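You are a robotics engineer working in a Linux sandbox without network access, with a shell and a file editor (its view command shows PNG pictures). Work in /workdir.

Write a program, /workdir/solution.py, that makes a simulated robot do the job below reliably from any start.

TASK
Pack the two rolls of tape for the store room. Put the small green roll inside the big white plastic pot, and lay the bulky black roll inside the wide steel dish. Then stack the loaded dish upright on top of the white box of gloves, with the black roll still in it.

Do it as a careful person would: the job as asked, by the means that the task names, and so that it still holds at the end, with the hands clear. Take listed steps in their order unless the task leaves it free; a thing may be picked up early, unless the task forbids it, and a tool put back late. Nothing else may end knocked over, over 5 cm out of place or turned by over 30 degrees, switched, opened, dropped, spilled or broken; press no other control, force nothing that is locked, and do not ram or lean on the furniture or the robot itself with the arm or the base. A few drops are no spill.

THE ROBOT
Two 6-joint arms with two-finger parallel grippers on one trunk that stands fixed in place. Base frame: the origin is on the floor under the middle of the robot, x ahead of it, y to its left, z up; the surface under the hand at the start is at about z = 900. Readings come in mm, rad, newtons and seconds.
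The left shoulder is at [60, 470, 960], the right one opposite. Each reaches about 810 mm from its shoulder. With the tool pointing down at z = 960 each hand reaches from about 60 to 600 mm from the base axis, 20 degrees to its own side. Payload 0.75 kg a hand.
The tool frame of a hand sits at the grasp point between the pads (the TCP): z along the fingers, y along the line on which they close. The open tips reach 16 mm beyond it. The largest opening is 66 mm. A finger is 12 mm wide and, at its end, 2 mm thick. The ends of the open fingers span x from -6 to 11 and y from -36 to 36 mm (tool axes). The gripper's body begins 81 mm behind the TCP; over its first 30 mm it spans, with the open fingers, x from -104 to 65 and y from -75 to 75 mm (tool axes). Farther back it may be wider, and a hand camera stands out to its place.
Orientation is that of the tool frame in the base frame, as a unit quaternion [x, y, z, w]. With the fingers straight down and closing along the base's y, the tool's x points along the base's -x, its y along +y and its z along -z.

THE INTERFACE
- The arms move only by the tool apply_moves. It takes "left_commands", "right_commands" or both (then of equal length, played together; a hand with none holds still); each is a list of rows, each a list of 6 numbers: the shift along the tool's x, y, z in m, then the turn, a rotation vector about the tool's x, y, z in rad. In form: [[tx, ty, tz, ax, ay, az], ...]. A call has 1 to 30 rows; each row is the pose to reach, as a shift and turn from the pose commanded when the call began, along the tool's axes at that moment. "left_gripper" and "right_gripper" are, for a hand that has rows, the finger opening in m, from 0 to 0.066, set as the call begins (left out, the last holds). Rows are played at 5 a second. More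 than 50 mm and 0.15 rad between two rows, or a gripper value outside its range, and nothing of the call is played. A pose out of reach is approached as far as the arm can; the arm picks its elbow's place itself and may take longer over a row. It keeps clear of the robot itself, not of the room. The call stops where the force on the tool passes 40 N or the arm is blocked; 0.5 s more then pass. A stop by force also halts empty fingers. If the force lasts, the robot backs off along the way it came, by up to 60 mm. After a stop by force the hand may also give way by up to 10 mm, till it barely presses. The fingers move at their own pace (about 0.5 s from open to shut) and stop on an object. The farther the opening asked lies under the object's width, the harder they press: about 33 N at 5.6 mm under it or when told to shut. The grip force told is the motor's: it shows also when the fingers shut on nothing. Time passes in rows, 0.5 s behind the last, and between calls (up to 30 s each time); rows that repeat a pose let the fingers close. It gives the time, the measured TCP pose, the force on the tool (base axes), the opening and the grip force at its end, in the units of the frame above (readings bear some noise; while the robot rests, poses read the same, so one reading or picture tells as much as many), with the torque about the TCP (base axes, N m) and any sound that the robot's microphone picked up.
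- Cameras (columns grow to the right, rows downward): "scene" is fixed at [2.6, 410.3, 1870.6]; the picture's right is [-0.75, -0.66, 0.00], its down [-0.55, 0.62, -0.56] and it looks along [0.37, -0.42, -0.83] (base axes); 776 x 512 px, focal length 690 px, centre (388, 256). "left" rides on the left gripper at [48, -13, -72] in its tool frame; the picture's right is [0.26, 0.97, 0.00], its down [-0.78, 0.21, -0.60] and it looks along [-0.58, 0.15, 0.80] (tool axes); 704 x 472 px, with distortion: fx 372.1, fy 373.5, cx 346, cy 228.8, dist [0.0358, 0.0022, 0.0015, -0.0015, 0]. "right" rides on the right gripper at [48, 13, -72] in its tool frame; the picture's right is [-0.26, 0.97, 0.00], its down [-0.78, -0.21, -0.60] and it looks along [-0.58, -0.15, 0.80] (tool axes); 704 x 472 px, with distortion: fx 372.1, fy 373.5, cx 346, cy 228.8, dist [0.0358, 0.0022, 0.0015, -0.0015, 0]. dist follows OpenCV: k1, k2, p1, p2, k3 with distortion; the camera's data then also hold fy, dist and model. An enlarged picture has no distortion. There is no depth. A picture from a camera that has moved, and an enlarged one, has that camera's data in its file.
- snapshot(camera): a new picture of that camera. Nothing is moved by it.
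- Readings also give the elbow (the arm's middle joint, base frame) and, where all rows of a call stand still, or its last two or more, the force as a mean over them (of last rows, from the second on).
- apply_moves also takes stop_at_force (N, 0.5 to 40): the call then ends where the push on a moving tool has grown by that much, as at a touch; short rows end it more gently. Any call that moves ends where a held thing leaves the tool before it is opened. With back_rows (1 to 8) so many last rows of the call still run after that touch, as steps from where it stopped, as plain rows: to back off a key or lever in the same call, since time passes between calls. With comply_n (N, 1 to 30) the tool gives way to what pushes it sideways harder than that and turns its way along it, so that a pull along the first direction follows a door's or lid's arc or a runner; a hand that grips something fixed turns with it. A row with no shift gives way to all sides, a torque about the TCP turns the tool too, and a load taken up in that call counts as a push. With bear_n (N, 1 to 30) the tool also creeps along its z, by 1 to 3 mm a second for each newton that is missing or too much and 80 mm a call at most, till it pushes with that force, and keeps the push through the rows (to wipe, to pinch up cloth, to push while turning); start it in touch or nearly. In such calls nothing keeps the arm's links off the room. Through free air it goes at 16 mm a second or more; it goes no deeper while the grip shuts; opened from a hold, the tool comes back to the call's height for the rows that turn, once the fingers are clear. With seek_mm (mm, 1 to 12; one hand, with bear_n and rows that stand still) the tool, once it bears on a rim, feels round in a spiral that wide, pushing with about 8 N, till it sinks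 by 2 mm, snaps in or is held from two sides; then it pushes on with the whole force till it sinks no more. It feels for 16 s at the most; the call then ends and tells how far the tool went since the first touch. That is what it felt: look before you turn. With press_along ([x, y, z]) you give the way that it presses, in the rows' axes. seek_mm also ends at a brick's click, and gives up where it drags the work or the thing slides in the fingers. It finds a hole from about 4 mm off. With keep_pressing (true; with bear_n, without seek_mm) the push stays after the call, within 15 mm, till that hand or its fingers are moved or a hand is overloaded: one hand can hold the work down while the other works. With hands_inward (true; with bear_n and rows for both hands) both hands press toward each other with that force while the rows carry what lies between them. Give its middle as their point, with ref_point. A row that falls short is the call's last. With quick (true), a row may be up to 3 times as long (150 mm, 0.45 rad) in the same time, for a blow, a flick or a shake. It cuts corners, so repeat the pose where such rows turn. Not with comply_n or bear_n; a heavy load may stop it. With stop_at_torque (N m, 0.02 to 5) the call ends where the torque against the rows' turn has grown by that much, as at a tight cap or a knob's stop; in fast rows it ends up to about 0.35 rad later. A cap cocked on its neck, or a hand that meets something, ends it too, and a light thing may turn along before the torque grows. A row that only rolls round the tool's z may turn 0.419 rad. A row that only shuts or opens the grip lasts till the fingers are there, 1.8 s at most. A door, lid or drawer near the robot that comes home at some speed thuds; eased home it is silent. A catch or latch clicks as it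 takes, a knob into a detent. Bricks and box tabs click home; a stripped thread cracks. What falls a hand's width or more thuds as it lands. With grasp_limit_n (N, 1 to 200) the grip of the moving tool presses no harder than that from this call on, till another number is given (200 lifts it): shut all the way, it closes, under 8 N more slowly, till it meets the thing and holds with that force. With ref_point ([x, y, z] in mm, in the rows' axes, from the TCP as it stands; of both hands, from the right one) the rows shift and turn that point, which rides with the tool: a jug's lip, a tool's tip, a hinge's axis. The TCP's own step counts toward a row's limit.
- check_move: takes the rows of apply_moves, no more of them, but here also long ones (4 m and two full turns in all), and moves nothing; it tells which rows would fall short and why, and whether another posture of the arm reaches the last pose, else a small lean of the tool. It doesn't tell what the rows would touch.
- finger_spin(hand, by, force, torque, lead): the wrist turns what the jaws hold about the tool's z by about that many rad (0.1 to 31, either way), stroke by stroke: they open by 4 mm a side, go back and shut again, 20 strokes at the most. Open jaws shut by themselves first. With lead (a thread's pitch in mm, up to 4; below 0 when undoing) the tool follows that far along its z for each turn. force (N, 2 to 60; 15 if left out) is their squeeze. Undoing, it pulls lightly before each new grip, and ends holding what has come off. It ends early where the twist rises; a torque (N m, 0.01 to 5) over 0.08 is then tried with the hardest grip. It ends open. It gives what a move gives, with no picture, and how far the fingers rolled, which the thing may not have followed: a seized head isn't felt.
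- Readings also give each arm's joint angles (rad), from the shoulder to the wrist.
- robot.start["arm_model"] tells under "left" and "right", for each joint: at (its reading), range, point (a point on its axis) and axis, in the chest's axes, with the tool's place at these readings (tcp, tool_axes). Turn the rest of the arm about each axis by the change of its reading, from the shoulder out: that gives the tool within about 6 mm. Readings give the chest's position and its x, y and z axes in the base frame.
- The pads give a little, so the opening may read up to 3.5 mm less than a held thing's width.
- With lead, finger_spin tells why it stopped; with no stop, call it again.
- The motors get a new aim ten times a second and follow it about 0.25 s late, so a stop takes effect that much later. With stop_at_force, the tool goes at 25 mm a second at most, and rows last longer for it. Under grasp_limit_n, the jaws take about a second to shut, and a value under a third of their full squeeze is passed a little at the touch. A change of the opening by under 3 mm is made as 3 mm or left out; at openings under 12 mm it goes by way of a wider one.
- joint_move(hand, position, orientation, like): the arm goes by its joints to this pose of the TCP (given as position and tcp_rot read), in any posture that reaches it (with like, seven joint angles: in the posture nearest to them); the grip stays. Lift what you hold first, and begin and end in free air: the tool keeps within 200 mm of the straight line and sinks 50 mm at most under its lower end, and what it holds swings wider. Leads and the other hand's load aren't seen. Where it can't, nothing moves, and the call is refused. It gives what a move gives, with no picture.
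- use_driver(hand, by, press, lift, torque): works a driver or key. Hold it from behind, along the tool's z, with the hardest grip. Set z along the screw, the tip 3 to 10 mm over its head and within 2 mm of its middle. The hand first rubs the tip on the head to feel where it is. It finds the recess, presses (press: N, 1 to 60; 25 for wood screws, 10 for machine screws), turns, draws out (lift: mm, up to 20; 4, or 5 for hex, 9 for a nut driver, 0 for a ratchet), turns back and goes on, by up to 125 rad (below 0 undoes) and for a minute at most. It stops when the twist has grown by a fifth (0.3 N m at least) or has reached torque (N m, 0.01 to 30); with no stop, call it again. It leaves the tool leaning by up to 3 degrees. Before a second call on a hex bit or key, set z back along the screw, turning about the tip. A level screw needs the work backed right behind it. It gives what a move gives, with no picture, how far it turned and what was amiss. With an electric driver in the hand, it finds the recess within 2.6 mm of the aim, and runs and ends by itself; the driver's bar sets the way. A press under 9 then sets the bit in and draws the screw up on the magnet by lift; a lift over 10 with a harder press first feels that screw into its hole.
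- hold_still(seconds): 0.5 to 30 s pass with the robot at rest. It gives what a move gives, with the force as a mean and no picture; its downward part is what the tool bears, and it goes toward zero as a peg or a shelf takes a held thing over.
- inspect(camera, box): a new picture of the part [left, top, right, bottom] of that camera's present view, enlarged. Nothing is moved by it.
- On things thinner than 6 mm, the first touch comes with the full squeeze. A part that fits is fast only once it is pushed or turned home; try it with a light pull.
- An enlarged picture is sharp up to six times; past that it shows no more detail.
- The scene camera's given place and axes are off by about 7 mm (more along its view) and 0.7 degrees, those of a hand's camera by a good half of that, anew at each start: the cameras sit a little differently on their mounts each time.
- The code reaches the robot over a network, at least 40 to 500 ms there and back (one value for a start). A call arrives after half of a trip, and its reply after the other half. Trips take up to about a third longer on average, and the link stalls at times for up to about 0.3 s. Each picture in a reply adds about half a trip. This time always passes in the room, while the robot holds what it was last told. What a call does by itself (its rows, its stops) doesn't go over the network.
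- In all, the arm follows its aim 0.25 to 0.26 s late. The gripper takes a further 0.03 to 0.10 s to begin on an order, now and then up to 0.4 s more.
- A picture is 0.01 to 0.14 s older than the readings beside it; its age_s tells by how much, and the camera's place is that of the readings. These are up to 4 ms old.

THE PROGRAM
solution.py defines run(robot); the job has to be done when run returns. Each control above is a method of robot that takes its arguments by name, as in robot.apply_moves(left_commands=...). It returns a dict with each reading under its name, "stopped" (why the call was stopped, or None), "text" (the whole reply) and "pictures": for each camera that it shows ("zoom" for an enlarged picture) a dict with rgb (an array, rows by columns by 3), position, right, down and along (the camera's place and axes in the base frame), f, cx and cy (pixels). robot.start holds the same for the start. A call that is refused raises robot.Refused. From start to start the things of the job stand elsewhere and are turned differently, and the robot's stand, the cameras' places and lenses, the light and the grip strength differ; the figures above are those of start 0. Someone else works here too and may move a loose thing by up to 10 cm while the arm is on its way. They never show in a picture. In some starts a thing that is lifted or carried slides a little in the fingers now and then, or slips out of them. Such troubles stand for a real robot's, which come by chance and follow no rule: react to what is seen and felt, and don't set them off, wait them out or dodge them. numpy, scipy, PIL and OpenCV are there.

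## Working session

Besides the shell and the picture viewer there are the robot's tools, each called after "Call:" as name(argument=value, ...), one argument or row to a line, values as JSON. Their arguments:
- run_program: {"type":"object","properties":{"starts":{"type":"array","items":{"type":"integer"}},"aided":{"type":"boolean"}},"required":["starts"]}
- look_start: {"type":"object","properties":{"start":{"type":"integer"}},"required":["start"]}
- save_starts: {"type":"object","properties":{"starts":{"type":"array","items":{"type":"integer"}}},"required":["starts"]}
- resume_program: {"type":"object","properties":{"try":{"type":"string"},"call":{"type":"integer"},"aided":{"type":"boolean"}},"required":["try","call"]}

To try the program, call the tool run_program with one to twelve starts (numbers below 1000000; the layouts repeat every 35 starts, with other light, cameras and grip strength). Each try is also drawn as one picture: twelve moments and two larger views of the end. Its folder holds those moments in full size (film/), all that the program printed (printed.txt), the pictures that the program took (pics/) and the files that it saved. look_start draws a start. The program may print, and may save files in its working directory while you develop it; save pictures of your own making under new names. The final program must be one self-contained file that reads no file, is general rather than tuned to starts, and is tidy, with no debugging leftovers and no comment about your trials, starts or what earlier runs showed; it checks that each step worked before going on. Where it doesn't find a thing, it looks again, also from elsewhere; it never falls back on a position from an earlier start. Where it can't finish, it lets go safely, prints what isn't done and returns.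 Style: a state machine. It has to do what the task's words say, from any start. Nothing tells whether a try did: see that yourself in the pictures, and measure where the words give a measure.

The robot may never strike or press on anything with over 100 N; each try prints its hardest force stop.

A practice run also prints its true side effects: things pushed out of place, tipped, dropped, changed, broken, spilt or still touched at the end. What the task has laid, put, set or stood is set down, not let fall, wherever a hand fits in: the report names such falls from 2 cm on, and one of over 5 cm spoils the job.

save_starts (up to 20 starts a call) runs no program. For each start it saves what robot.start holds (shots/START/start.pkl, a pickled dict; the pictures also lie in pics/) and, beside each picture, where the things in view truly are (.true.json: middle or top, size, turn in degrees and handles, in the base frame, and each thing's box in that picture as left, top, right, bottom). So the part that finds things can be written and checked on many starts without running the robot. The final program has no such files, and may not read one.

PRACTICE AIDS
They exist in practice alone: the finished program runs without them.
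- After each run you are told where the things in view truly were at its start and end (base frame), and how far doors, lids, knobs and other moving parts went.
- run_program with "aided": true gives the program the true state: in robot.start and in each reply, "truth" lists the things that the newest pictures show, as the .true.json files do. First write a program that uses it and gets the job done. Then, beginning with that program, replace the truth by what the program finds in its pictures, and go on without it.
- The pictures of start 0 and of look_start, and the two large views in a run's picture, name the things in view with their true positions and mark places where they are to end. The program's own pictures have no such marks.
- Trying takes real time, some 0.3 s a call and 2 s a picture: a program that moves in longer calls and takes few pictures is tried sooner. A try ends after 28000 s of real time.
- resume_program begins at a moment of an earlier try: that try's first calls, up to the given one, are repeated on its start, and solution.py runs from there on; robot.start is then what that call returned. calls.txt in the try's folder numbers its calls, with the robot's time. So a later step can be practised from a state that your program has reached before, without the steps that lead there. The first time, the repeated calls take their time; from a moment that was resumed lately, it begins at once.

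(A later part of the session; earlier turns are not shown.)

```bash
cd /workdir && cat src/b_vision.py
```

```text
# ---------------------------------------------------------------------------------- pictures

class View:
    """One picture with its camera model and the colour channels derived from it."""

    def __init__(self, picture, white=None):
        self.rgb = np.asarray(picture["rgb"], np.float32)
        self.origin = np.array(picture["position"], float)
        self.axes = np.array([picture["right"], picture["down"], picture["along"]], float)
        self.focal = np.array([picture["f"], picture.get("fy", picture["f"])])
        self.centre = np.array([picture["cx"], picture["cy"]])
        self.dist = np.array(picture.get("dist", np.zeros(5)), float)
        self.usable = np.ones(self.rgb.shape[:2], np.float32)
        self.white = self._bench_colour() if white is None else white
        self.credit_for_hidden = 0.6
        self._tensors = {}

    def _bench_colour(self):
        pixels = self.rgb[::4, ::4].reshape(-1, 3)
        grey = pixels.mean(axis=1)
        low, high = np.percentile(grey, [62, 92])
        return np.median(pixels[(grey >= max(low, 0.6 * high)) & (grey <= high)], axis=0) + 1.0

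    @cached_property
    def channels(self):
        """Brightness and colour relative to the bench, for edges."""
        return self._mix(cv2.GaussianBlur(self.rgb, (0, 0), 0.6) / self.white.astype(np.float32))

    @cached_property
    def tones(self):
        """The same as logarithms, for the colour of surfaces in light or shade."""
        smooth = cv2.GaussianBlur(self.rgb, (0, 0), 0.7) / self.white.astype(np.float32)
        return self._mix(np.log((smooth + 0.12) / 1.12))

    @staticmethod
    def _mix(image):
        r, g, b = cv2.split(image)
        return {"light": (r + g + b) / 3, "green": g - (r + b) / 2, "warm": r - b}

    def project(self, points):
        return self.to_pixels((np.asarray(points) - self.origin) @ self.axes.T)

    def to_pixels(self, local):
        depth = np.maximum(local[..., 2], 1.0)
        x, y = local[..., 0] / depth, local[..., 1] / depth
        if self.dist.any():
            k1, k2, p1, p2, k3 = self.dist
            r = np.minimum(x * x + y * y, 4.0)
            gain = 1 + r * (k1 + r * (k2 + r * k3))
            x, y = (x * gain + 2 * p1 * x * y + p2 * (r + 2 * x * x),
                    y * gain + 2 * p2 * x * y + p1 * (r + 2 * y * y))
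        return np.stack([x, y], axis=-1) * self.focal + self.centre

    def scale_at(self, point):
        """Pixels for each mm."""
        return self.focal[0] / max((point - self.origin) @ self.axes[2], 20.0)

    def sample(self, image, pixels, outside=None):
        flat = np.clip(pixels, -1e4, 1e4).reshape(-1, 2).astype(np.float32)
        count = len(flat)
        flat = np.resize(flat, (-(-count // 512), 512, 2))
        border = cv2.BORDER_REPLICATE if outside is None else cv2.BORDER_CONSTANT
        values = cv2.remap(image, flat, None, cv2.INTER_LINEAR, borderMode=border, borderValue=outside or 0)
        return values.reshape(-1)[:count].reshape(pixels.shape[:-1])

    def sees(self, pixels):
        return self.sample(self.usable, pixels, outside=0) > 0.99

    def without(self, solids, margin):
        """The view with the outlines of convex solids, widened by a margin in mm, marked as unusable."""
        view = copy(self)
        view.usable, view._tensors = self.usable.copy(), {}
        for solid in solids:
            local = (solid - self.origin) @ self.axes.T
            local = local[local[:, 2] > 4]
            if len(local) > 2:
                hull = cv2.convexHull(np.clip(self.to_pixels(local), -5000, 5000).round().astype(np.int32))
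                width = margin * self.focal[0] / max(local[:, 2].max(), 60.0)
                cv2.fillConvexPoly(view.usable, hull, 0.0)
                cv2.polylines(view.usable, [hull], True, 0.0, 2 * int(width) + 1)
        return view

    def edge_directions(self, blur):
        """Two images that hold the doubled direction of the local edge, near 1 long on a clear edge."""
        blur = round(blur, 1)
        if blur not in self._tensors:
            xx = yy = xy = 0
            for image in self.tones.values():
                image = cv2.GaussianBlur(image, (0, 0), 0.3 + 0.3 * blur)
                gx = cv2.Sobel(image, cv2.CV_32F, 1, 0, scale=0.125)
                gy = cv2.Sobel(image, cv2.CV_32F, 0, 1, scale=0.125)
                xx, yy, xy = xx + gx * gx, yy + gy * gy, xy + gx * gy
            xx, yy, xy = (cv2.GaussianBlur(m * self.usable, (0, 0), blur) for m in (xx, yy, xy))
            total = xx + yy + (0.012 / np.sqrt(blur)) ** 2
            self._tensors[blur] = ((xx - yy) / total, 2 * xy / total)
        return self._tensors[blur]

    def find_edges(self, pixels, normals, channel, sign, reach):
        """Offsets along the normals to the clearest edge nearby, and its contrast."""
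        steps = np.arange(-reach - 1, reach + 1.01, 0.5)
        line = pixels[:, None] + steps[:, None] * normals[:, None]
        along = np.stack([-normals[:, 1], normals[:, 0]], axis=-1)[:, None]
        values = sum(self.sample(self.channels[channel], line + k * along) for k in (-1, 0, 1)) / 3
        rise = values[:, 4:] - values[:, :-4]
        rise = np.abs(rise) if sign == 0 else rise * sign
        free = self.sees(line)
        rise = np.where(free[:, 4:] & free[:, :-4], rise, 0.0)
        steps = steps[2:-2]
        peak = np.zeros_like(rise, bool)
        peak[:, 1:-1] = (rise[:, 1:-1] >= rise[:, :-2]) & (rise[:, 1:-1] > rise[:, 2:])
        merit = np.where(peak, np.sqrt(np.maximum(rise, 0)), 0) * np.exp(-0.7 * (steps / reach) ** 2)
        best = np.clip(merit.argmax(axis=1), 1, len(steps) - 2)
        rows = np.arange(len(pixels))
        before, top, after = (rise[rows, best + k] for k in (-1, 0, 1))
        shift = np.clip(0.25 * (after - before) / np.maximum(2 * top - before - after, 1e-6), -0.25, 0.25)
        return steps[best] + shift, np.where(merit.max(axis=1) > 0, top, 0.0)


# ------------------------------------------------------------------------------------ shapes

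@dataclass(frozen=True)
class Edge:
    """Points on one visible edge of a thing, and the way a channel changes along their normals."""
    points: np.ndarray
    tangents: np.ndarray
    normals: np.ndarray
    channel: str
    sign: int


@dataclass(frozen=True)
class Patch:
    """Points on a surface; at a share of them a channel has to lie between two bounds."""
    points: np.ndarray
    channel: str
    low: float
    high: float
    share: float = 0.8


@dataclass(frozen=True)
class Place:
    """Where a thing is: the middle of its underside, its upward axis and its turn about that.

    A place from a picture also tells the share of the thing's edges in view (seen), the share of
    those that were found (outline), and that share weighted by the match of its colours (quality).
    """
    foot: np.ndarray
    up: np.ndarray
    turn: float = 0.0
    seen: float = 1.0
    outline: float = 0.0
    quality: float = 0.0

    @property
    def rotation(self):
        return turn_onto(UP, self.up) * yaw(self.turn)

    @property
    def tilt(self):
        return angle_between(self.up, UP)

    def at(self, height):
        return self.foot + height * self.up

    def to_base(self, points):
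        return self.rotation.apply(points) + self.foot

    def moved(self, shift):
        return replace(self, foot=self.foot + shift)

    def swung(self, turn, about):
        return replace(self, foot=about + turn.apply(self.foot - about), up=turn.apply(self.up))


SPOKES = heading(np.arange(0.0, 360.0, 5.0))


def circle(radius, height, channel, sign, keep=slice(None)):
    spokes = SPOKES[keep]
    return Edge(radius * spokes + height * UP, np.cross(UP, spokes), spokes, channel, sign)


def segment(a, b, normal, channel, sign, count):
    a, b = np.array(a, float), np.array(b, float)
    points = a + np.linspace(0.08, 0.92, count)[:, None] * (b - a)
    return Edge(points, np.tile(unit(b - a), (count, 1)), np.tile(normal, (count, 1)), channel, sign)


def ring(radius, height):
    return radius * SPOKES[::3] + height * UP


def flanks(eye, low, high, channel, sign, count):
    """The two straight outlines of a cone between the (radius, height) pairs low and high."""
    slope = (high[0] - low[0]) / (high[1] - low[1])
    cosine = (low[0] + slope * (eye[2] - low[1])) / max(np.hypot(eye[0], eye[1]), 1e-6)
    if abs(cosine) > 0.9:
        return []
    spokes = heading(bearing(eye) + np.degrees(np.arccos(cosine)) * np.array([-1, 1]))
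    return [segment(low[0] * s + low[1] * UP, high[0] * s + high[1] * UP, s, channel, sign, count) for s in spokes]


def through_opening(eye, radius, height, opening, top):
    """Which points of a circle inside a vessel can be seen through its opening."""
    points = radius * SPOKES + height * UP
    crossing = points + (eye - points) * (top - height) / max(eye[2] - height, 1.0)
    return np.hypot(crossing[:, 0], crossing[:, 1]) < opening


class Round:
    """A thing that looks the same however it is turned about its axis."""
    turns = turn_play = (0.0,)

    @cached_property
    def hull(self):
        return np.vstack([ring(self.foot_radius, 0), ring(self.radius, self.height)])

    @cached_property
    def columns(self):
        """Upright cylinders that cover the thing, as x, y, radius and height."""
        return np.array([[0, 0, self.radius, self.height]], float)


class Roll(Round):
    def __init__(self, name, radius, core, bore, height, core_edge, outline, face):
        self.name, self.radius, self.core, self.bore, self.height = name, radius, core, bore, height
        self.core_edge, self.outline, self.face = core_edge, outline, face
        self.foot_radius = radius

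    @cached_property
    def sectors(self):
        """Convex pieces that cover the wall and leave the bore free."""
        corners = list(product((self.bore, self.radius), (0, self.height)))
        return [np.vstack([radius * heading(start + np.array([0, 15, 30])) + height * UP for radius, height in corners])
                for start in range(0, 360, 30)]

    def edges(self, eye):
        facing = SPOKES @ eye - self.radius
        return [circle(self.core, self.height, *self.core_edge),
                circle(self.bore, self.height, "light", 0),
                circle(self.radius, self.height, *self.outline, facing < 0),
                circle(self.radius, 0, *self.outline, facing > 0),
                *flanks(eye, (self.radius, 0), (self.radius, self.height), *self.outline, 5)]

    def patches(self, eye):
        inner_wall = SPOKES[SPOKES @ eye < 0.4 * np.hypot(eye[0], eye[1])][::2]
        core = (self.bore + 0.6) * inner_wall + self.height * UP
        return [Patch(ring((self.core + self.radius) / 2, self.height), *self.face),
                Patch(core, "warm", 0.10, 9)]


class RollFace(Roll):
    """A roll of which only the upper face shows, as in the dish or in the hand."""

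    def edges(self, eye):
        return super().edges(eye)[:2]


class Pot(Round):
    name = "pot"
    radius, height, floor, foot_radius = 62.0, 130.0, 4.0, 54.0

    def edges(self, eye):
        slope = (self.radius - self.foot_radius) / self.height
        facing = SPOKES @ eye - self.foot_radius - slope * eye[2]
        return [circle(self.radius - 2, self.height, "light", 1),
                circle(self.radius, self.height, "light", 0),
                circle(self.foot_radius, 2, "light", -1, facing > 0),
                *flanks(eye, (self.foot_radius, 0), (self.radius - 1, self.height), "light", 0, 10)]

    def patches(self, eye):
        points = np.vstack([ring(54, self.height), ring(35, self.height)])
        return [Patch(points, "light", -0.9, 9), Patch(points, "warm", -0.10, 0.10)]


class Dish(Round):
    name = "dish"
    radius, height, floor, floor_radius, foot_radius = 74.6, 42.0, 14.0, 62.9, 62.0

    def edges(self, eye):
        inside = through_opening(eye, self.floor_radius, self.floor, self.radius - 6, self.height)
        return [circle(self.radius, self.height - 1, "light", 0),
                circle(self.floor_radius, self.floor, "light", 0, inside)]

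    def patches(self, eye):
        points = ring(68, self.height)
        return [Patch(points, "light", -9, -0.08), Patch(points, "warm", -0.15, 0.22)]


class Beaker(Round):
    """No part of the job, but a tall obstacle of clear glass, of which little shows but its dark rim."""
    name = "beaker"
    radius, height, foot_radius = 37.0, 95.0, 35.0

    def edges(self, eye):
        return [circle(35.8, self.height - 1, "light", 1), circle(33.6, self.height - 1, "light", -1),
                *flanks(eye, (34.5, 0), (34.5, self.height), "light", 0, 8)]

    def patches(self, eye):
        points = np.vstack([ring(29, self.height), ring(15, self.height), ring(42, self.height)])
        return [Patch(points, "light", -0.5, 9, 0.7), Patch(points, "warm", -0.12, 0.12, 0.7)]


class Box:
    """White, with blue print and a light blue band on its top and a dark strip round its foot."""
    name = "box of gloves"
    length, width, height = 213.0, 120.0, 66.0
    radius = 60.0
    turns, turn_play = np.arange(0.0, 360.0, 5.0), (-4.0, 0.0, 4.0)
    hull = np.array([(x, y, z) for x in (-107, 107) for y in (-61, 61) for z in (0, 66)], float)
    columns = np.array([(x, y, 33, 66) for x in (-81, -27, 27, 81) for y in (-33, 33)], float)

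    def _row(self, y, half=100.0, count=14):
        return np.array([(x, y, self.height) for x in np.linspace(-half, half, count)])

    def _sides_facing(self, eye):
        return [y for y in (-self.width / 2, self.width / 2) if eye[1] * np.sign(y) > 0.25 * eye[2]]

    def edges(self, eye):
        x, y, z = self.length / 2, self.width / 2, self.height
        across, along = np.array([0.0, 1, 0]), np.array([1.0, 0, 0])
        lines = [(y - 2.5, "light", -1), (-35.5, "light", 1), (-y, "warm", -1)]
        return ([segment((-x, at, z), (x, at, z), across, channel, sign, 24) for at, channel, sign in lines]
                + [segment((s * x, -y, z), (s * x, y, z), s * along, "light", 0, 14) for s in (-1, 1)]
                + [segment((s * x, -y, z), (s * x, -37, z), s * along, "warm", 1, 5) for s in (-1, 1)]
                + [segment((s * 85, -13, z), (s * 85, 0, z), s * along, "warm", 1, 5) for s in (-1, 1)]
                + [segment((-x, at, 7), (x, at, 7), UP, "light", 1, 16) for at in self._sides_facing(eye)])

    def patches(self, eye):
        blank = np.vstack([self._row(-28.0), self._row(33.0), self._row(10.0, count=10)])
        margins = np.vstack([self._row(y, half, count=2) for y in (-9, -1) for half in (92, 99)])
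        return [Patch(np.vstack([self._row(-44.0, count=6), self._row(-55.0, count=7)]), "warm", -9, -0.07),
                Patch(self._row(-5.0, 82.0, count=19), "warm", -9, -0.15, 0.45),
                Patch(blank, "warm", -0.17, 0.08), Patch(blank, "light", -0.35, 9),
                Patch(margins, "warm", -0.17, 0.08, 0.9)]


GREEN = Roll("green roll", 31.0, 20.5, 17.3, 19.0, ("green", 1), ("green", -1), ("green", 0.16, 9))
BLACK_LOOKS = ("black roll", 57.5, 41.0, 38.0, 48.0, ("warm", -1), ("light", 1), ("light", -9, -0.55))
BLACK, BLACK_FACE = Roll(*BLACK_LOOKS), RollFace(*BLACK_LOOKS)
POT, DISH, BOX, BEAKER = Pot(), Dish(), Box(), Beaker()


# ----------------------------------------------------------------------------------- fitting

def in_picture(view, place, points, tangents, normals):
    """Pixels of edge points and their unit normals in the picture."""
    rotation = place.rotation
    world = rotation.apply(points) + place.foot
    pixels = view.project(world)
    along = unit(view.project(world + 0.5 * rotation.apply(tangents)) - pixels + 1e-9)
    across = np.stack([along[:, 1], -along[:, 0]], axis=-1)
    outward = view.project(world + 0.5 * rotation.apply(normals)) - pixels
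    return pixels, across * np.where((across * outward).sum(axis=1) < 0, -1, 1)[:, None]


def visible_edges(view, shape, place):
    eye = place.rotation.inv().apply(view.origin - place.foot)
    return [edge for edge in shape.edges(eye) if len(edge.points)]


def colour_match(view, shape, place, shifts):
    """For each shift of the thing, how well the colours of its surfaces agree, from 0 to 1."""
    rotation = place.rotation
    match = np.ones(len(shifts))
    for patch in shape.patches(rotation.inv().apply(view.origin - place.foot)):
        likely = match > 0.1
        if not likely.any():
            break
        pixels = view.project(rotation.apply(patch.points) + place.foot + shifts[likely, None])
        values = view.sample(view.tones[patch.channel], pixels)
        agree = np.clip(np.minimum(values - patch.low, patch.high - values) / 0.08 + 0.5, 0, 1)
        seen = view.sees(pixels)
        agreeing = (agree * seen).sum(axis=1) / patch.share + view.credit_for_hidden
        match[likely] *= np.minimum(agreeing / (seen.sum(axis=1) + 1), 1)
    return match


def search(view, shape, near, span, step, turns=None):
    """Try a grid of level shifts round a place; gives (score, place) for the best of each turn."""
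    line = np.arange(-span, span + step / 2, step)
    shifts = np.stack([*np.meshgrid(line, line), np.zeros((len(line), len(line)))], axis=-1).reshape(-1, 3)
    cosines, sines = view.edge_directions(float(np.clip(0.55 * step * view.scale_at(near.foot), 1.0, 5.0)))
    results = []
    for turn in [near.turn] if turns is None else turns:
        place = replace(near, turn=turn)
        colour = colour_match(view, shape, place, shifts)
        likely = colour > max(0.4 * colour.max(), 0.15)
        if not likely.any():
            continue
        edges = visible_edges(view, shape, place)
        points, tangents, normals = (np.vstack([getattr(e, part)[::2] for e in edges])
                                     for part in ("points", "tangents", "normals"))
        _, n = in_picture(view, place, points, tangents, normals)
        pixels = view.project(place.rotation.apply(points) + place.foot + shifts[likely, None])
        agree = (view.sample(cosines, pixels) * (n[:, 0] ** 2 - n[:, 1] ** 2)
                 + view.sample(sines, pixels) * 2 * n[:, 0] * n[:, 1])
        seen = view.sees(pixels)
        score = (agree * seen).sum(axis=1) / (0.7 * seen.sum(axis=1) + 0.3 * len(points)) * colour[likely]
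        results.append((score.max(), replace(place, foot=place.foot + shifts[likely][score.argmax()])))
    return results


def refine(view, shape, start, height_play, tilt_play, reach=5.0):
    """Fit the thing's edges to the picture; height and tilt are held near the start by their play."""
    pivot = start.at(shape.height)
    base = start.rotation

    def place_of(x):
        rotation = Rot.from_rotvec([x[3], x[4], 0], degrees=True) * base
        up = rotation.apply(UP)
        return Place(pivot + x[:3] - shape.height * up, up, start.turn + x[5])

    plays = np.array([100, 100, height_play, tilt_play, tilt_play, 30 if shape is BOX else 1e-2])
    scale = view.scale_at(pivot)
    slack = max(0.35 * scale, 0.7)
    x = np.zeros(6)
    for share in (1.0, 0.7, 0.45, 0.3, 0.2):
        place = place_of(x)
        points, targets, normals, weights, seen = [], [], [], [], []
        for edge in visible_edges(view, shape, place):
            pixels, n = in_picture(view, place, edge.points, edge.tangents, edge.normals)
            offset, contrast = view.find_edges(pixels, n, edge.channel, edge.sign, max(share * reach * scale, 2.0))
            points.append(edge.points)
            targets.append(pixels + offset[:, None] * n)
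            normals.append(n)
            seen.append(view.sees(pixels))
            weights.append(np.clip(contrast / 0.02 - 0.3, 0, 1) * seen[-1])
        points, targets, normals, weights, seen = map(np.concatenate, (points, targets, normals, weights, seen))

        def misses(x):
            trial = place_of(x)
            return ((view.project(trial.rotation.apply(points) + trial.foot) - targets) * normals).sum(axis=1)

        for _ in range(4):
            miss = misses(x)
            slopes = np.stack([(misses(x + 0.01 * e) - miss) / 0.01 for e in np.eye(6)], axis=-1)
            trust = weights / (1 + (miss / (slack * (1 + 3 * share ** 2))) ** 2) / (3 * slack) ** 2
            x = x - np.linalg.solve(slopes.T @ (slopes * trust[:, None]) + np.diag(plays ** -2.0),
                                    slopes.T @ (trust * miss) + x / plays ** 2)
    place = place_of(x)
    outline = (weights * (np.abs(misses(x)) < 1.5 * slack)).sum() / max(seen.sum(), 30)
    colour = colour_match(view, shape, place, np.zeros((1, 3)))[0]
    return replace(place, seen=seen.mean(), outline=outline, quality=outline * colour)


def locate(view, shape, near, span, height_play=6.0, tilt_play=3.0, turns=None):
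    """The best fit of a thing within a span of where it is expected, or None."""
    step = float(np.clip(span / 14, 2.0, 4.0))
    found = sorted(search(view, shape, near, span, step, turns), key=lambda result: -result[0])
    fits = [refine(view, shape, place, height_play, tilt_play) for _, place in found[:2]]
    return max(fits, key=lambda place: place.quality, default=None)


def survey(view, shape, height=BENCH_Z):
    """Candidates for a thing anywhere on the reachable part of the bench, the best first."""
    found = []
    for x in (280, 420, 560, 700):
        for y in range(-560, 561, 140):
            near = Place(np.array([x, y, height], float), UP)
            found += search(view, shape, near, 72, 6.0 if shape is BOX else 3.0, shape.turns)
    best = []
    for _, place in sorted(found, key=lambda result: -result[0]):
        if len(best) < 3 and all(apart(place.foot, other.foot) > 25 for other in best):
            best.append(place)
    return best


def clutter(view, front):
    """Columns beyond a front line where the picture leaves room for something to stand, as no bare bench shows."""
    light = cv2.GaussianBlur(view.tones["light"], (0, 0), 0.8)
    slope = np.hypot(cv2.Sobel(light, cv2.CV_32F, 1, 0), cv2.Sobel(light, cv2.CV_32F, 0, 1)) / 8
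    tinted = np.maximum(np.abs(view.tones["green"]), np.abs(view.tones["warm"])) > 0.12
    busy = (((slope > 0.022) | tinted | (light < -0.6)) & (view.usable > 0)).astype(np.uint8)
    size = int(60 * view.scale_at(np.array([500.0, 0.0, BENCH_Z]))) | 1
    busy = cv2.morphologyEx(busy, cv2.MORPH_CLOSE, cv2.getStructuringElement(cv2.MORPH_ELLIPSE, (size, size)))
    cells = np.stack(np.meshgrid(np.arange(front, 850, 14.0), np.arange(-700, 700, 14.0),
                                 BENCH_Z + np.arange(10, 131, 10.0), indexing="ij"), axis=-1)
    covered = view.sample(busy * view.usable, view.project(cells), outside=0) > 0.5
    heights = 10 * np.logical_and.accumulate(covered, axis=2).sum(axis=2).astype(np.uint8)
    heights = cv2.morphologyEx(heights, cv2.MORPH_OPEN, np.ones((3, 3), np.uint8))
    keep = heights >= 40
    return np.column_stack([cells[keep][:, 0, :2], np.full(keep.sum(), 10.0), BENCH_Z + heights[keep]])


def room(points, columns):
    """For each point its distance from the nearest of some upright cylinders; below 0 inside one."""
    beside = apart(points[:, None], columns) - columns[:, 2]
    above = points[:, None, 2] - columns[:, 3]
    outside = np.hypot(np.maximum(beside, 0), np.maximum(above, 0))
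    return (outside + np.minimum(np.maximum(beside, above), 0)).min(axis=1, initial=500.0)


# ---------------------------------------------------------------------- the hand in its camera

def finger_point(side, gap, x, y, z):
    """A point of one finger in the tool frame; y counts outward from the inner face of its tip."""
    return np.array([x, side * (gap / 2 + y), z])


def finger_outline(gap):
    """Points and directions on the straight outlines of both fingers, and the side each belongs to."""
    ridges = [((8.2, 2.8, 16), (13.6, 13.5, -10), 12), ((-0.5, 0, 16), (7.3, 0, 16), 6),
              ((-14.5, 3.5, -21), (-1.4, 0, 16), 12)]
    points, directions, sides = [], [], []
    for side in (-1, 1):
        for a, b, count in ridges:
            edge = segment(finger_point(side, gap, *a), finger_point(side, gap, *b), UP, "light", 1, count)
            points.append(edge.points)
            directions.append(edge.tangents)
            sides += [side] * count
    return np.vstack(points), np.vstack(directions), np.array(sides)


def finger_solids(gap):
    """Convex pieces that cover the fingers."""
    levels = [(16, -1.4, 8.2, 0, 2.8), (-30, -17.8, 17.8, 4.3, 23), (-38, -21, 23, 5, 27),
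              (-47, -24, 28.5, 6, 28), (-56, -26, 26, 6.5, 28)]
    return [np.array([finger_point(side, gap, x, y, z) for z, x0, x1, y0, y1 in levels[k:k + 2]
                      for x in np.linspace(x0, x1, 4) for y in (y0, y1)])
            for side in (-1, 1) for k in range(len(levels) - 1)]


class HandCamera:
    """A hand's camera, whose place on its mount is measured from the fingers that it sees."""

    def __init__(self, side):
        self.nominal = np.array([48.3, -12.9 * side, -72.0])
        self.axes = np.array([[0.256 * side, 0.9667, 0], [-0.7755, 0.2054 * side, -0.597],
                              [-0.5772, 0.1527 * side, 0.8023]])
        self.origin, self.quality = self.nominal, 0.3
        self.brightest, self.white = 0, None

    @property
    def measured(self):
        return self.quality > 0.8

    def calibrate(self, picture):
        """The open fingers are dark, so they stand out in the brightest that each pixel has shown so far."""
        self.brightest = np.maximum(self.brightest, picture["rgb"])
        view = View({**picture, "rgb": self.brightest})
        points, directions, sides = finger_outline(OPEN)
        origin = self.nominal

        def pixels_of(origin, points=points):
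            return view.to_pixels((points - origin) @ self.axes.T)

        for reach in (45, 25, 12, 5, 3):
            pixels = pixels_of(origin)
            along = unit(pixels_of(origin, points + directions) - pixels)
            normals = sides[:, None] * np.stack([along[:, 1], -along[:, 0]], axis=-1)
            offset, contrast = view.find_edges(pixels, normals, "light", 1, reach)
            targets, clear = pixels + offset[:, None] * normals, contrast > 0.1

            def misses(origin):
                return np.r_[((pixels_of(origin) - targets) * normals).sum(axis=1) * clear, (origin - self.nominal) / 6]

            origin = least_squares(misses, origin, loss="cauchy", f_scale=max(reach / 6, 1)).x
        good = clear & (np.abs(misses(origin)[:-3]) < 1.2)
        quality = min(good[sides == side].mean() for side in (-1, 1))
        if quality > self.quality and np.linalg.norm(origin - self.nominal) < 15:
            self.origin, self.quality = origin, quality

    def view(self, picture, position, rotation, gap):
        """A picture seen from a pose of the hand.  Shut fingers hide too much of the bench to judge its colour."""
        wide_open = gap > OPEN - 0.6
        if wide_open and self.quality < 0.95:
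            self.calibrate(picture)
        view = View(picture, None if wide_open else self.white)
        self.white = view.white
        view.origin = position + rotation.apply(self.origin)
        view.axes = rotation.apply(self.axes)
        fingers = [position + rotation.apply(solid) for solid in finger_solids(gap)]
        return view.without(fingers, 1.0 if self.measured else 5.0)
```

View /workdir/runs/036_start4223/pics/000_scene.png

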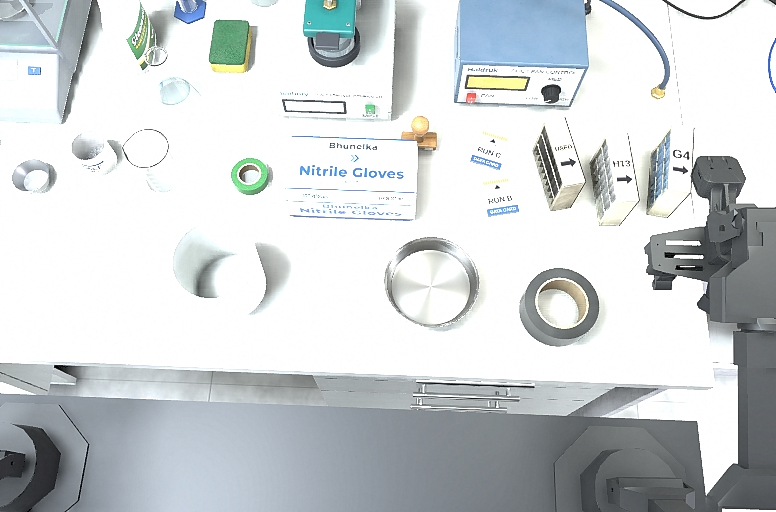

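```bash
cd /workdir && ls shots | wc -l && cat > dev/x1.py <<'E'
import glob,numpy as np,cv2,sys
rows=[]
for f in sorted(glob.glob('shots/*/pics/000_scene.png')+glob.glob('runs/0[23]*_start*/pics/000_scene.png')):
    im=cv2.imread(f)[...,::-1].astype(np.float32)
    px=im[::4,::4].reshape(-1,3); g=px.mean(1)
    lo,hi=np.percentile(g,[62,92]); w=np.median(px[(g>=max(lo,.6*hi))&(g<=hi)],axis=0)
    rows.append((w.mean(),(px.min(1)>248).mean(),(px.max(1)>250).mean(),f,w))
rows.sort(key=lambda r:-r[0])
seen=set()
print(len(rows))
for r in rows[:30]+rows[-6:]: print('%.0f %.2f %.2f'%r[:3],r[3],r[4])
E
python dev/x1.py; head -30 dev/q8.py; ls shots | tr '\n' ' '
```

```text
35
138
255 0.54 0.56 runs/036_start4223/pics/000_scene.png [255. 255. 255.]
188 0.00 0.01 runs/023_start23/pics/000_scene.png [192. 193. 179.]
188 0.00 0.01 shots/23/pics/000_scene.png [192. 193. 179.]
173 0.00 0.00 runs/028_start4207/pics/000_scene.png [175. 177. 168.]
166 0.00 0.00 runs/035_start4200/pics/000_scene.png [177. 169. 152.]
164 0.00 0.00 runs/035_start4218/pics/000_scene.png [156. 167. 169.]
163 0.00 0.00 runs/025_start3029/pics/000_scene.png [166. 166. 158.]
161 0.00 0.00 runs/035_start4217/pics/000_scene.png [162. 165. 155.]
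160 0.00 0.00 shots/17/pics/000_scene.png [166. 163. 152.]
160 0.00 0.00 runs/024_start4/pics/000_scene.png [161. 166. 153.]
160 0.00 0.00 shots/4/pics/000_scene.png [161. 166. 153.]
157 0.00 0.00 shots/24/pics/000_scene.png [156. 162. 153.]
156 0.00 0.00 runs/036_start4222/pics/000_scene.png [159. 162. 148.]
156 0.00 0.00 runs/036_start4224/pics/000_scene.png [162. 158. 149.]
156 0.00 0.01 shots/31/pics/000_scene.png [167. 158. 144.]
154 0.00 0.00 runs/025_start3033/pics/000_scene.png [161. 156. 145.]
153 0.01 0.01 runs/024_start25/pics/000_scene.png [156. 155. 148.]
153 0.01 0.01 runs/027_start25/pics/000_scene.png [156. 155. 148.]
153 0.01 0.01 shots/25/pics/000_scene.png [156. 155. 148.]
153 0.00 0.00 runs/028_start4202/pics/000_scene.png [155. 158. 145.]
151 0.00 0.00 runs/036_start4228/pics/000_scene.png [151. 155. 146.]
150 0.00 0.00 runs/025_start3020/pics/000_scene.png [147. 152. 150.]
149 0.00 0.00 runs/020_start1102/pics/000_scene.png [155. 153. 139.]
147 0.00 0.00 shots/27/pics/000_scene.png [154. 151. 137.]
147 0.00 0.00 runs/023_start16/pics/000_scene.png [152. 150. 138.]
147 0.00 0.00 runs/024_start16/pics/000_scene.png [152. 150. 138.]
147 0.00 0.00 shots/16/pics/000_scene.png [152. 150. 138.]
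144 0.00 0.00 shots/28/pics/000_scene.png [147. 148. 138.]
144 0.00 0.00 runs/025_start3032/pics/000_scene.png [146. 145. 141.]
144 0.00 0.00 runs/026_start3032/pics/000_scene.png [146. 145. 141.]
113 0.00 0.00 shots/15/pics/000_scene.png [113. 116. 110.]
109 0.00 0.00 runs/028_start4204/pics/000_scene.png [106. 112. 109.]
109 0.00 0.00 runs/036_start7008/pics/000_scene.png [110. 112. 104.]
108 0.00 0.00 shots/19/pics/000_scene.png [110. 111. 103.]
108 0.00 0.00 shots/22/pics/000_scene.png [107. 113. 103.]
95 0.00 0.00 shots/9/pics/000_scene.png [94. 99. 93.]
import glob,re,sys,numpy as np
D={}
for f in sorted(glob.glob('/workdir/runs/0[23]*_*/trace.txt')):
    if int(f.split('/')[3][:3])<int(sys.argv[2]): continue
    L=open(f).read().split('\n'); i=0
    for i,l in enumerate(L):
        m=re.match(r'\[\d+\] t\d+ PICK (.*) (left|right)',l)
        if not m or m[1]!=sys.argv[1]: continue
        blk=[]
        for x in L[i+1:]:
            if x.startswith('['): break
            blk.append(x)
        pl=[k for k,x in enumerate(blk) if 'plan' in x]
        if len(pl)<2: continue
        st=re.search(r'side=(-?\d+), pitch=(-?\d+)',blk[pl[1]])
        if not st: continue
        h=[re.search(r'hand .*?\] tilt(\S+) q(\S+) o(\S+) s(\S+)',x) for x in blk[pl[1]:] if ' hand ' in x and 'While' not in x]
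        h=[x for x in h if x]
        if not h: continue
        tr=[x for x in blk if x.startswith('While')]
        key=(int(st[1])*(1 if m[2]=='left' else -1),int(st[2]))
        D.setdefault(key,[]).append((float(h[0][2]),float(h[0][4]),tr[0].split(': ')[1][:22] if tr else ''))
for k in sorted(D):
    v=D[k]; q=np.array([x[:2] for x in v])
    print(k,len(v),'q',np.percentile(q[:,0],[0,50]).round(2),'s',np.percentile(q[:,1],[0,50,100]).round(2),[x[2] for x in v if x[2]])
0 1 10 11 12 13 14 15 16 17 18 19 2 20 21 22 23 24 25 26 27 28 29 3 30 31 32 33 34 4 5 6 7 8 9 
```

```bash
cd /workdir && for f in q1 q2 q3 q4 q5 q6 q7 t5 w1 w2; do echo "== $f"; head -12 dev/$f.py | cut -c1-170; done; cat dev/trace.py
```

```text
== q1
import sys; sys.argv,args=sys.argv[:1],sys.argv[1:]
exec(open('/workdir/dev/p1.py').read().split("if __name__")[0])
from PIL import Image
def pic(run,name):
    d=json.load(open(f'/workdir/runs/{run}/pics/{name}.json')); d['rgb']=np.array(Image.open(f'/workdir/runs/{run}/pics/{name}.png').convert('RGB')); return d
link,arms,b,C=setup(1)
p=pic('020_start1506','037_scene'); print({k:v for k,v in p.items() if k!='rgb'})
b.scene=View(p); b.scene.origin+=(-13,-2.4,0)
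b.places[POT]=Place(np.array([503.,257,900]),UP)
b.map_clutter()
near=b.clutter[apart(b.clutter,b.places[GREEN].foot)<220]
im=np.zeros((600,600,3),np.uint8)
== q2
# true clearance of planned picks under random moves of one thing
import sys; sys.argv,args=sys.argv[:1],sys.argv[1:]
exec(open('/workdir/dev/p1.py').read().split("if __name__")[0])
rng=np.random.default_rng(int(args[0]))
for s in map(int,args[1:]):
  r=setup(s)
  if r is None: print(s,'no green');continue
  link,arms,b,C=r; true=dict(b.places)
  for sh in (None,GREEN,GREEN,POT,POT,POT,BLACK,BLACK,DISH,DISH):
    b.places=dict(true); d=np.zeros(3)
    if sh:
      for _ in range(50):
== q3
import sys; sys.argv,args=sys.argv[:1],sys.argv[1:]
exec(open('/workdir/dev/p1.py').read().split("if __name__")[0])
ims=[]
for s in map(int,args):
    link,arms,b,C=setup(s); g=b.places[GREEN].foot
    im=np.zeros((400,400,3),np.uint8)
    def px(p): return (int(200-(p[1]-g[1])*.9),int(200-(p[0]-g[0])*.9))
    for c in b.clutter: cv2.circle(im,px(c),6,(0,int((c[3]-900)*1.9),0),-1)
    for c in np.vstack([C,b.columns()]): cv2.circle(im,px(c),int(c[2]*.9),(255,255,255),1)
    for n,t in alltruth(s).items():
        if 'foot_top_z' in t: cv2.putText(im,n[:8]+' %d'%(t['foot_top_z'][1]-900),(px(t['centre'])[0]-35,px(t['centre'])[1]),0,.4,(0,255,255),1)
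    u=b.scene.project(g).astype(int); sc=np.pad(b.scene.rgb[...,::-1].astype(np.uint8),((200,200),(200,200),(0,0)))[u[1]+80:u[1]+280,u[0]+100:u[0]+300]
== q4
exec(open('/workdir/dev/lib.py').read())
ims=[]
for s in range(35):
    st=pickle.load(open(f'/workdir/shots/{s}/start.pkl','rb'))
    row=[]
    for cam in ('scene','left','right'):
        T={t['name']:t for t in json.load(open(f'/workdir/shots/{s}/pics/000_{cam}.true.json'))['things']}
        if 'box' in T.get('beaker',{}):
            t=T['beaker']; row.append((cam,t['centre'][:2],t['size']))
            l,tp,r,b=t['box']; c=((l+r)//2,(tp+b)//2); h=max(r-l,b-tp)*2//3+4
            im=np.pad(st['pictures'][cam]['rgb'][...,::-1],((300,300),(300,300),(0,0)))[c[1]+300-h:c[1]+300+h,c[0]+300-h:c[0]+300+h]
            im=cv2.resize(np.ascontiguousarray(im),(150,150),interpolation=cv2.INTER_CUBIC); cv2.putText(im,'%d%s'%(s,cam[0]),(2,12),0,.45,(0,255,255),1); ims.append(im)
== q5
import sys; sys.argv,args=sys.argv[:1],sys.argv[1:]
exec(open('/workdir/dev/p1.py').read().split("if __name__")[0])
for s in range(35):
    r=setup(s)
    if r is None: continue
    link,arms,b,C=r; T=alltruth(s); t=time.process_time()
    robot=[x for a in arms for x in a.solids(a.pose)]
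    view=b.scene.without(robot,8)
    fits=[b._fit(b.scene,robot,BEAKER,p,6) for p in survey(view,BEAKER)]
    tb=np.array(T['beaker']['centre']) if 'beaker' in T else np.zeros(3)
    print(s,' | '.join('%3d q%.2f s%.2f r%d'%(apart(f.foot,tb),f.quality,f.seen,b._has_room(BEAKER,f)) for f in fits if f),'%.1fs'%(time.process_time()-t))
== q6
# green pick under random moves, beaker known
import sys; sys.argv,args=sys.argv[:1],sys.argv[1:]
exec(open('/workdir/dev/p1.py').read().split("if __name__")[0])
rng=np.random.default_rng(int(args[0]))
e=GreenIntoPot()
def plan(b,arms,C):
    opts=[(*Planner(b,a).picking(e),a) for a in arms[:1]];c,st,st2,a=min(opts,key=lambda o:o[0]);place=b.places[GREEN]
    P=np.vstack([e.grip.pose(place,st,o).to_base(hand_points(e.grip.entry_gap if o<40 else 66)) for o in (0,20,e.grip.depth+30,e.grip.depth+70)])
    return c,'cost %d pitch %d known %d true %d slack %d'%(c,st.pitch,min(room(P,b.columns(without=(GREEN,))).min(),99),min(room(P,C).min(),99),a.slack(e.grip.pose(place,
for s in map(int,args[1:]):
  r=setup(s)
  if r is None: continue
== q7
import re,glob,sys
thing=sys.argv[1]; rows=[]
for f in sorted(glob.glob('runs/0[12]*/trace.txt')):
    if int(f[5:8])<int(sys.argv[2]): continue
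    L=open(f).read().splitlines()
    for i,l in enumerate(L):
        m=re.search(r'CARRY %s (\w+) Stance\(azimuth=(\d+), side=(-?1), pitch=(-?\d+)'%thing,l)
        if m and i>3 and 'gap' in L[i-2]:
            g=re.search(r'gap ([\d.]+) grip (\d+)',L[i-2]); 
            if not g: continue
            ts=[];res='?'
            for k in L[i+1:i+30]:
== t5
from lib import *
ims=[]
for s in [int(a) for a in sys.argv[1:]]:
    d=pickle.load(open(f'shots/{s}/start.pkl','rb'));things=json.load(open(f'shots/{s}/pics/000_scene.true.json'))['things'];T=truth(things)
    v=View(d['pictures']['scene'])
    P={k:locate(v,SH[k],T[k],40,3,.5) for k in T}
    off=P['box'].foot-T['box'].foot
    w=v.without([SH[k].hull+P[k].foot if k!='box' else P[k].to_base(BOX.hull) for k in P if P[k] is not None],6)
    C=clutter(w,900.)
    im=np.zeros((420,760,3),np.uint8)
    px=lambda x,y:(int(380-y*.55),int(420-(x-130)*.55))
    for x,y,r,t in C: cv2.circle(im,px(x-off[0],y-off[1]),4,(int((t-900)*1.5),)*3,-1)
== w1
import glob,numpy as np,cv2
rows=[]
for f in sorted(glob.glob('runs/02[057]_*/pics/*_[lrs]*.png')):
    if 'scene' in f and not f.endswith('000_scene.png'): continue
    rgb=cv2.imread(f)[:,:,::-1].astype(np.float32); p=rgb[::4,::4].reshape(-1,3); g=p.mean(1)
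    lo,hi=np.percentile(g,[62,92])
    a=np.median(p[(g>=lo)&(g<=hi)],0).mean(); b=np.median(p[(g>=max(lo,.6*hi))&(g<=hi)],0).mean()
    rows.append((b/a,a,b,f))
r=np.array([x[0] for x in rows]); print(len(r),np.percentile(r,[50,75,90,95,99,100]))
for x in sorted(rows)[::-1][:40]: print('%.2f %.0f %.0f %s'%x)
print([('%.2f'%x[0]) for x in rows if 'scene' in x[3]])
== w2
import glob,json,re,sys,numpy as np,cv2
src=''.join(open(f).read() for f in sorted(glob.glob('/workdir/src/[a-f]_*.py')))
exec(src)
SH={s.name:s for s in (GREEN,BLACK,POT,DISH,BOX)}
res=[]
for run in sorted(glob.glob('runs/02[057]_*')):
    cands=set()
    for l in open(run+'/trace.txt'):
        m=re.search(r'(?:hand|scene) (green roll|black roll|pot|dish|box of gloves) .*TRUE \[(\S+), (\S+)\] z(\S+)',l)
        if m: cands.add((m[1],round(float(m[2])/12)*12,round(float(m[3])/12)*12,float(m[4])))
    for f in sorted(glob.glob(run+'/pics/*_[lr]*.png')):
        rgb=cv2.imread(f)[:,:,::-1]; p=rgb[::4,::4].reshape(-1,3).astype(np.float32); g=p.mean(1)


# ---- development tracing
import sys as _sys
np.set_printoptions(suppress=True,precision=1,linewidth=200)
_NAMES={'beaker':'beaker','green roll':'insulating tape','pot':'waste water pot','black roll':'duct tape','dish':'steel parts dish','box of gloves':'box of nitrile gloves'}
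_S={'n':0,'truth':{}}
def _fmt(p): return 'None' if not p else '%s tilt%.1f q%.2f o%.2f s%.2f'%(p.foot,p.tilt,p.quality,p.outline,p.seen)
def _wrap(cls,name,before=None,after=None):
    f=getattr(cls,name)
    def g(self,*a,**k):
        if before: before(self,*a,**k)
        r=f(self,*a,**k)
        if after: after(self,r,*a,**k)
        return r
    setattr(cls,name,g)
def _call(self,r,control,**k):
    _S['n']+=1
    for t in r.get('truth',[]) or []: _S['truth'][t['name']]=t
    for h in ('left','right'):
        if h+'_commands' in k:
            e=np.degrees(r[h+'_joint angles'][3]); f=np.linalg.norm(r[h+'_ft_force']); _S.setdefault(h,[]).append((e,f))
            if e<45 or f>32: print('   [%d] elbow %.0f F %.0f'%(_S['n'],e,f))
    if r.get('stopped'): print('   STOP',r['stopped'])
    for l in r['text'].splitlines():
        if 'sound' in l.lower() or 'thud' in l.lower(): print('   SOUND',l[:150])
_wrap(Link,'call',after=_call)
def _tr(shape):
    t=_S['truth'].get(_NAMES[shape.name])
    return '' if not t else ' TRUE %s z%s t%s'%(t['centre'][:2],t['foot_top_z'][0],t['tilt'])
for _st in State:
    if _st is not State.END:
        _wrap(Job,_st.name.lower(),before=lambda s,_st=_st:print('[%d] t%.0f %s %s %s'%(_S['n'],s.link.readings['t'],_st.name,s.errand.thing.name,s.arm.name),replace(s.stance,held=None) if _st.name in('CARRY','SET_DOWN') else ''))
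Stance.__repr__=lambda s:'Stance(azimuth=%d, side=%d, pitch=%d)'%(s.azimuth,s.side,s.pitch)
_wrap(Arm,'find',after=lambda s,r,v,sh,near,span:print('   [%d] hand'%_S['n'],sh.name,_fmt(r),'near',near.foot,_tr(sh)))
_wrap(Bench,'_note',before=lambda s,sh,f:print('   scene',sh.name,_fmt(f),_tr(sh)) if (sh not in s.in_scene or apart(f.foot,s.in_scene[sh].foot)>6) else None)
_wrap(Bench,'_search',after=lambda s,r,robot,sh,known:print('   [%d] search'%_S['n'],sh.name,'none') if r is None else None)
_wrap(Bench,'map_glass',after=lambda s,r,v:print('   glass',s.glass,_S['truth'].get('beaker',{}).get('centre')))
_wrap(Planner,'picking',after=lambda s,r,e:print('   plan %.0f'%r[0],r[1]) if _sys._getframe(2).f_code.co_name=='pick' else None)
_wrap(Bench,'pair',after=lambda s,r,sh,p:print('   shift',s.shift))
_ofit=Bench._fit
def _fit(self,view,robot,shape,near,span):
    r=_ofit(self,view,robot,shape,near,span)
    if view is not self.scene and (not r or r.quality<.72): print('   [%d] zoom'%_S['n'],shape.name,_fmt(r))
    return r
Bench._fit=_fit
_oloc=locate
def locate(view,shape,near,span,*a):
    r=_oloc(view,shape,near,span,*a)
    if 0:
        import pickle; pickle.dump(dict(rgb=view.rgb.astype(np.uint8),usable=view.usable.astype(bool),origin=view.origin,axes=view.axes,focal=view.focal,centre=view.centre,dist=view.dist,white=view.white,name=shape.name,foot=near.foot,turn=near.turn),open('confirm%d.pkl'%_S['n'],'wb'))
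    if shape is not BEAKER and a[:2] in ((4.0,1.0),(1.0,0.5),(8.0,4.0)): print('   [%d] confirm'%_S['n'],shape.name,_fmt(r),'aim',near.foot,span,_tr(shape))
    return r
_ofeel=Arm.feel_way
def _feel(self,poses,back,limit=0.0):
    log=[];mv=self.move;last=[0]
    def m(p,**k):
        last[0]=p;mv(p,**k);log.append('%.0f:%.1f/%.0f'%(p.position[2],(self.pose.position-p.position)@back,self._read('ft_force')@back))
        if limit>4 and 'truth' in self.link.robot.start:
            self.link.call('snapshot',camera='scene'); t=_S['truth'][_NAMES['dish']]; log[-1]+='(%d,t%d)'%(t['centre'][2]-21,t['tilt'])
    self.move=m
    try: r=_ofeel(self,poses,back,limit)
    finally: del self.move
    print('   feel',r,' '.join(log),'xy',(self.pose.position-last[0].position)[:2]);return r
Arm.feel_way=_feel
_wrap(Arm,'set_gap',after=lambda s,r,g:print('   gap %.1f grip %.0f'%(s.gap,s._read('grip_force')),s.pose.position))
def _hold(self):
    if 'truth' in self.link.robot.start: self.link.call('snapshot',camera='scene')
    print('   hold gap %.1f'%self.arm.gap,self.arm.pose.position,_tr(self.errand.thing),_tr(self.errand.target))
_wrap(Job,'require_hold',before=_hold)
_oref=refine
def refine(view,shape,start,h,t,*a,**k):
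    r=_oref(view,shape,start,h,t,*a,**k)
    if (h,t)==(8.0,10.0): _S.setdefault('hf',[]).append(r)
    if _sys._getframe(1).f_code.co_name=='last_look': print('   [%d] last'%_S['n'],shape.name,_fmt(r),'d',r.foot-start.foot)
    return r
_wrap(Planner,'glance',after=lambda s,r,e,st,l,v,sh:print('   glance',r.position-e.pose(s.arm,s.bench.places[e.target],st,e.hover).position))
_osh=Job.see_hold
def _sh(self):
    b=self.arm.pose.place_in_base(self.stance.held); o=self.stance.held; _S['hf']=[]; _osh(self)
    if _S['hf']:
        f=max(_S['hf'],key=lambda f:f.outline)
        print('   [%d] held'%_S['n'],_fmt(f),'turn %.1f'%angle_between(f.up,b.up),'d',f.foot-b.foot,'USED' if o is not self.stance.held else '',_tr(BLACK))
Job.see_hold=_sh
_wrap(Job,'set_down',before=lambda s:print('   tip %.1f %.1f'%tuple(s.errand._tip(s.arm,s.bench.places[DISH],s.stance,h) for h in (66,0))) if s.errand.thing is BLACK else None)
_orun=run
def run(robot):
    import io,contextlib
    buf=io.StringIO()
    try:
        with contextlib.redirect_stdout(buf): _orun(robot)
    finally:
        for h in ('left','right'):
            if h in _S:
                a=np.array(_S[h]); buf.write('  %s: min elbow %.0f maxF %.0f F*sin p90 %.1f max %.1f\n'%(h,a[:,0].min(),a[:,1].max(),*np.percentile(a[:,1]*np.sin(np.radians(a[:,0]/2)),[90,100])))
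        open('trace.txt','w').write(buf.getvalue())
        print('\n'.join(l for l in buf.getvalue().splitlines() if l[:1] not in ' ['))
```

Call:
save_starts(
  starts=[20000,20001,20002,20003,20004,20005,20006,20007,20008,20009,20010,20011,20012,20013,20014,20015,20016,20017,20018,20019],
)

```text
shots/20000: start.pkl, pics/000_scene.true.json, pics/000_right.true.json, pics/000_left.true.json
shots/20001: start.pkl, pics/000_scene.true.json, pics/000_right.true.json, pics/000_left.true.json
shots/20002: start.pkl, pics/000_scene.true.json, pics/000_right.true.json, pics/000_left.true.json
shots/20003: start.pkl, pics/000_scene.true.json, pics/000_right.true.json, pics/000_left.true.json
shots/20004: start.pkl, pics/000_scene.true.json, pics/000_right.true.json, pics/000_left.true.json
shots/20005: start.pkl, pics/000_scene.true.json, pics/000_right.true.json, pics/000_left.true.json
shots/20006: start.pkl, pics/000_scene.true.json, pics/000_right.true.json, pics/000_left.true.json
shots/20007: start.pkl, pics/000_scene.true.json, pics/000_right.true.json, pics/000_left.true.json
shots/20008: start.pkl, pics/000_scene.true.json, pics/000_right.true.json, pics/000_left.true.json
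shots/20009: start.pkl, pics/000_scene.true.json, pics/000_right.true.json, pics/000_left.true.json
shots/20010: start.pkl, pics/000_scene.true.json, pics/000_right.true.json, pics/000_left.true.json
shots/20011: start.pkl, pics/000_scene.true.json, pics/000_right.true.json, pics/000_left.true.json
shots/20012: start.pkl, pics/000_scene.true.json, pics/000_right.true.json, pics/000_left.true.json
shots/20013: start.pkl, pics/000_scene.true.json, pics/000_right.true.json, pics/000_left.true.json
shots/20014: start.pkl, pics/000_scene.true.json, pics/000_right.true.json, pics/000_left.true.json
shots/20015: start.pkl, pics/000_scene.true.json, pics/000_right.true.json, pics/000_left.true.json
shots/20016: start.pkl, pics/000_scene.true.json, pics/000_right.true.json, pics/000_left.true.json
shots/20017: start.pkl, pics/000_scene.true.json, pics/000_right.true.json, pics/000_left.true.json
shots/20018: start.pkl, pics/000_scene.true.json, pics/000_right.true.json, pics/000_left.true.json
shots/20019: start.pkl, pics/000_scene.true.json, pics/000_right.true.json, pics/000_left.true.json
```

Call:
save_starts(
  starts=[20020,20021,20022,20023,20024,20025,20026,20027,20028,20029,20030,20031,20032,20033,20034,20035,20036,20037,20038,20039],
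)

```text
shots/20020: start.pkl, pics/000_scene.true.json, pics/000_right.true.json, pics/000_left.true.json
shots/20021: start.pkl, pics/000_scene.true.json, pics/000_right.true.json, pics/000_left.true.json
shots/20022: start.pkl, pics/000_scene.true.json, pics/000_right.true.json, pics/000_left.true.json
shots/20023: start.pkl, pics/000_scene.true.json, pics/000_right.true.json, pics/000_left.true.json
shots/20024: start.pkl, pics/000_scene.true.json, pics/000_right.true.json, pics/000_left.true.json
shots/20025: start.pkl, pics/000_scene.true.json, pics/000_right.true.json, pics/000_left.true.json
shots/20026: start.pkl, pics/000_scene.true.json, pics/000_right.true.json, pics/000_left.true.json
shots/20027: start.pkl, pics/000_scene.true.json, pics/000_right.true.json, pics/000_left.true.json
shots/20028: start.pkl, pics/000_scene.true.json, pics/000_right.true.json, pics/000_left.true.json
shots/20029: start.pkl, pics/000_scene.true.json, pics/000_right.true.json, pics/000_left.true.json
shots/20030: start.pkl, pics/000_scene.true.json, pics/000_right.true.json, pics/000_left.true.json
shots/20031: start.pkl, pics/000_scene.true.json, pics/000_right.true.json, pics/000_left.true.json
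shots/20032: start.pkl, pics/000_scene.true.json, pics/000_right.true.json, pics/000_left.true.json
shots/20033: start.pkl, pics/000_scene.true.json, pics/000_right.true.json, pics/000_left.true.json
shots/20034: start.pkl, pics/000_scene.true.json, pics/000_right.true.json, pics/000_left.true.json
shots/20035: start.pkl, pics/000_scene.true.json, pics/000_right.true.json, pics/000_left.true.json
shots/20036: start.pkl, pics/000_scene.true.json, pics/000_right.true.json, pics/000_left.true.json
shots/20037: start.pkl, pics/000_scene.true.json, pics/000_right.true.json, pics/000_left.true.json
shots/20038: start.pkl, pics/000_scene.true.json, pics/000_right.true.json, pics/000_left.true.json
shots/20039: start.pkl, pics/000_scene.true.json, pics/000_right.true.json, pics/000_left.true.json
```

Call:
save_starts(
  starts=[20040,20041,20042,20043,20044,20045,20046,20047,20048,20049,20050,20051,20052,20053,20054,20055,20056,20057,20058,20059],
)

```text
shots/20040: start.pkl, pics/000_scene.true.json, pics/000_right.true.json, pics/000_left.true.json
shots/20041: start.pkl, pics/000_scene.true.json, pics/000_right.true.json, pics/000_left.true.json
shots/20042: start.pkl, pics/000_scene.true.json, pics/000_right.true.json, pics/000_left.true.json
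shots/20043: start.pkl, pics/000_scene.true.json, pics/000_right.true.json, pics/000_left.true.json
shots/20044: start.pkl, pics/000_scene.true.json, pics/000_right.true.json, pics/000_left.true.json
shots/20045: start.pkl, pics/000_scene.true.json, pics/000_right.true.json, pics/000_left.true.json
shots/20046: start.pkl, pics/000_scene.true.json, pics/000_right.true.json, pics/000_left.true.json
shots/20047: start.pkl, pics/000_scene.true.json, pics/000_right.true.json, pics/000_left.true.json
shots/20048: start.pkl, pics/000_scene.true.json, pics/000_right.true.json, pics/000_left.true.json
shots/20049: start.pkl, pics/000_scene.true.json, pics/000_right.true.json, pics/000_left.true.json
shots/20050: start.pkl, pics/000_scene.true.json, pics/000_right.true.json, pics/000_left.true.json
shots/20051: start.pkl, pics/000_scene.true.json, pics/000_right.true.json, pics/000_left.true.json
shots/20052: start.pkl, pics/000_scene.true.json, pics/000_right.true.json, pics/000_left.true.json
shots/20053: start.pkl, pics/000_scene.true.json, pics/000_right.true.json, pics/000_left.true.json
shots/20054: start.pkl, pics/000_scene.true.json, pics/000_right.true.json, pics/000_left.true.json
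shots/20055: start.pkl, pics/000_scene.true.json, pics/000_right.true.json, pics/000_left.true.json
shots/20056: start.pkl, pics/000_scene.true.json, pics/000_right.true.json, pics/000_left.true.json
shots/20057: start.pkl, pics/000_scene.true.json, pics/000_right.true.json, pics/000_left.true.json
shots/20058: start.pkl, pics/000_scene.true.json, pics/000_right.true.json, pics/000_left.true.json
shots/20059: start.pkl, pics/000_scene.true.json, pics/000_right.true.json, pics/000_left.true.json
```

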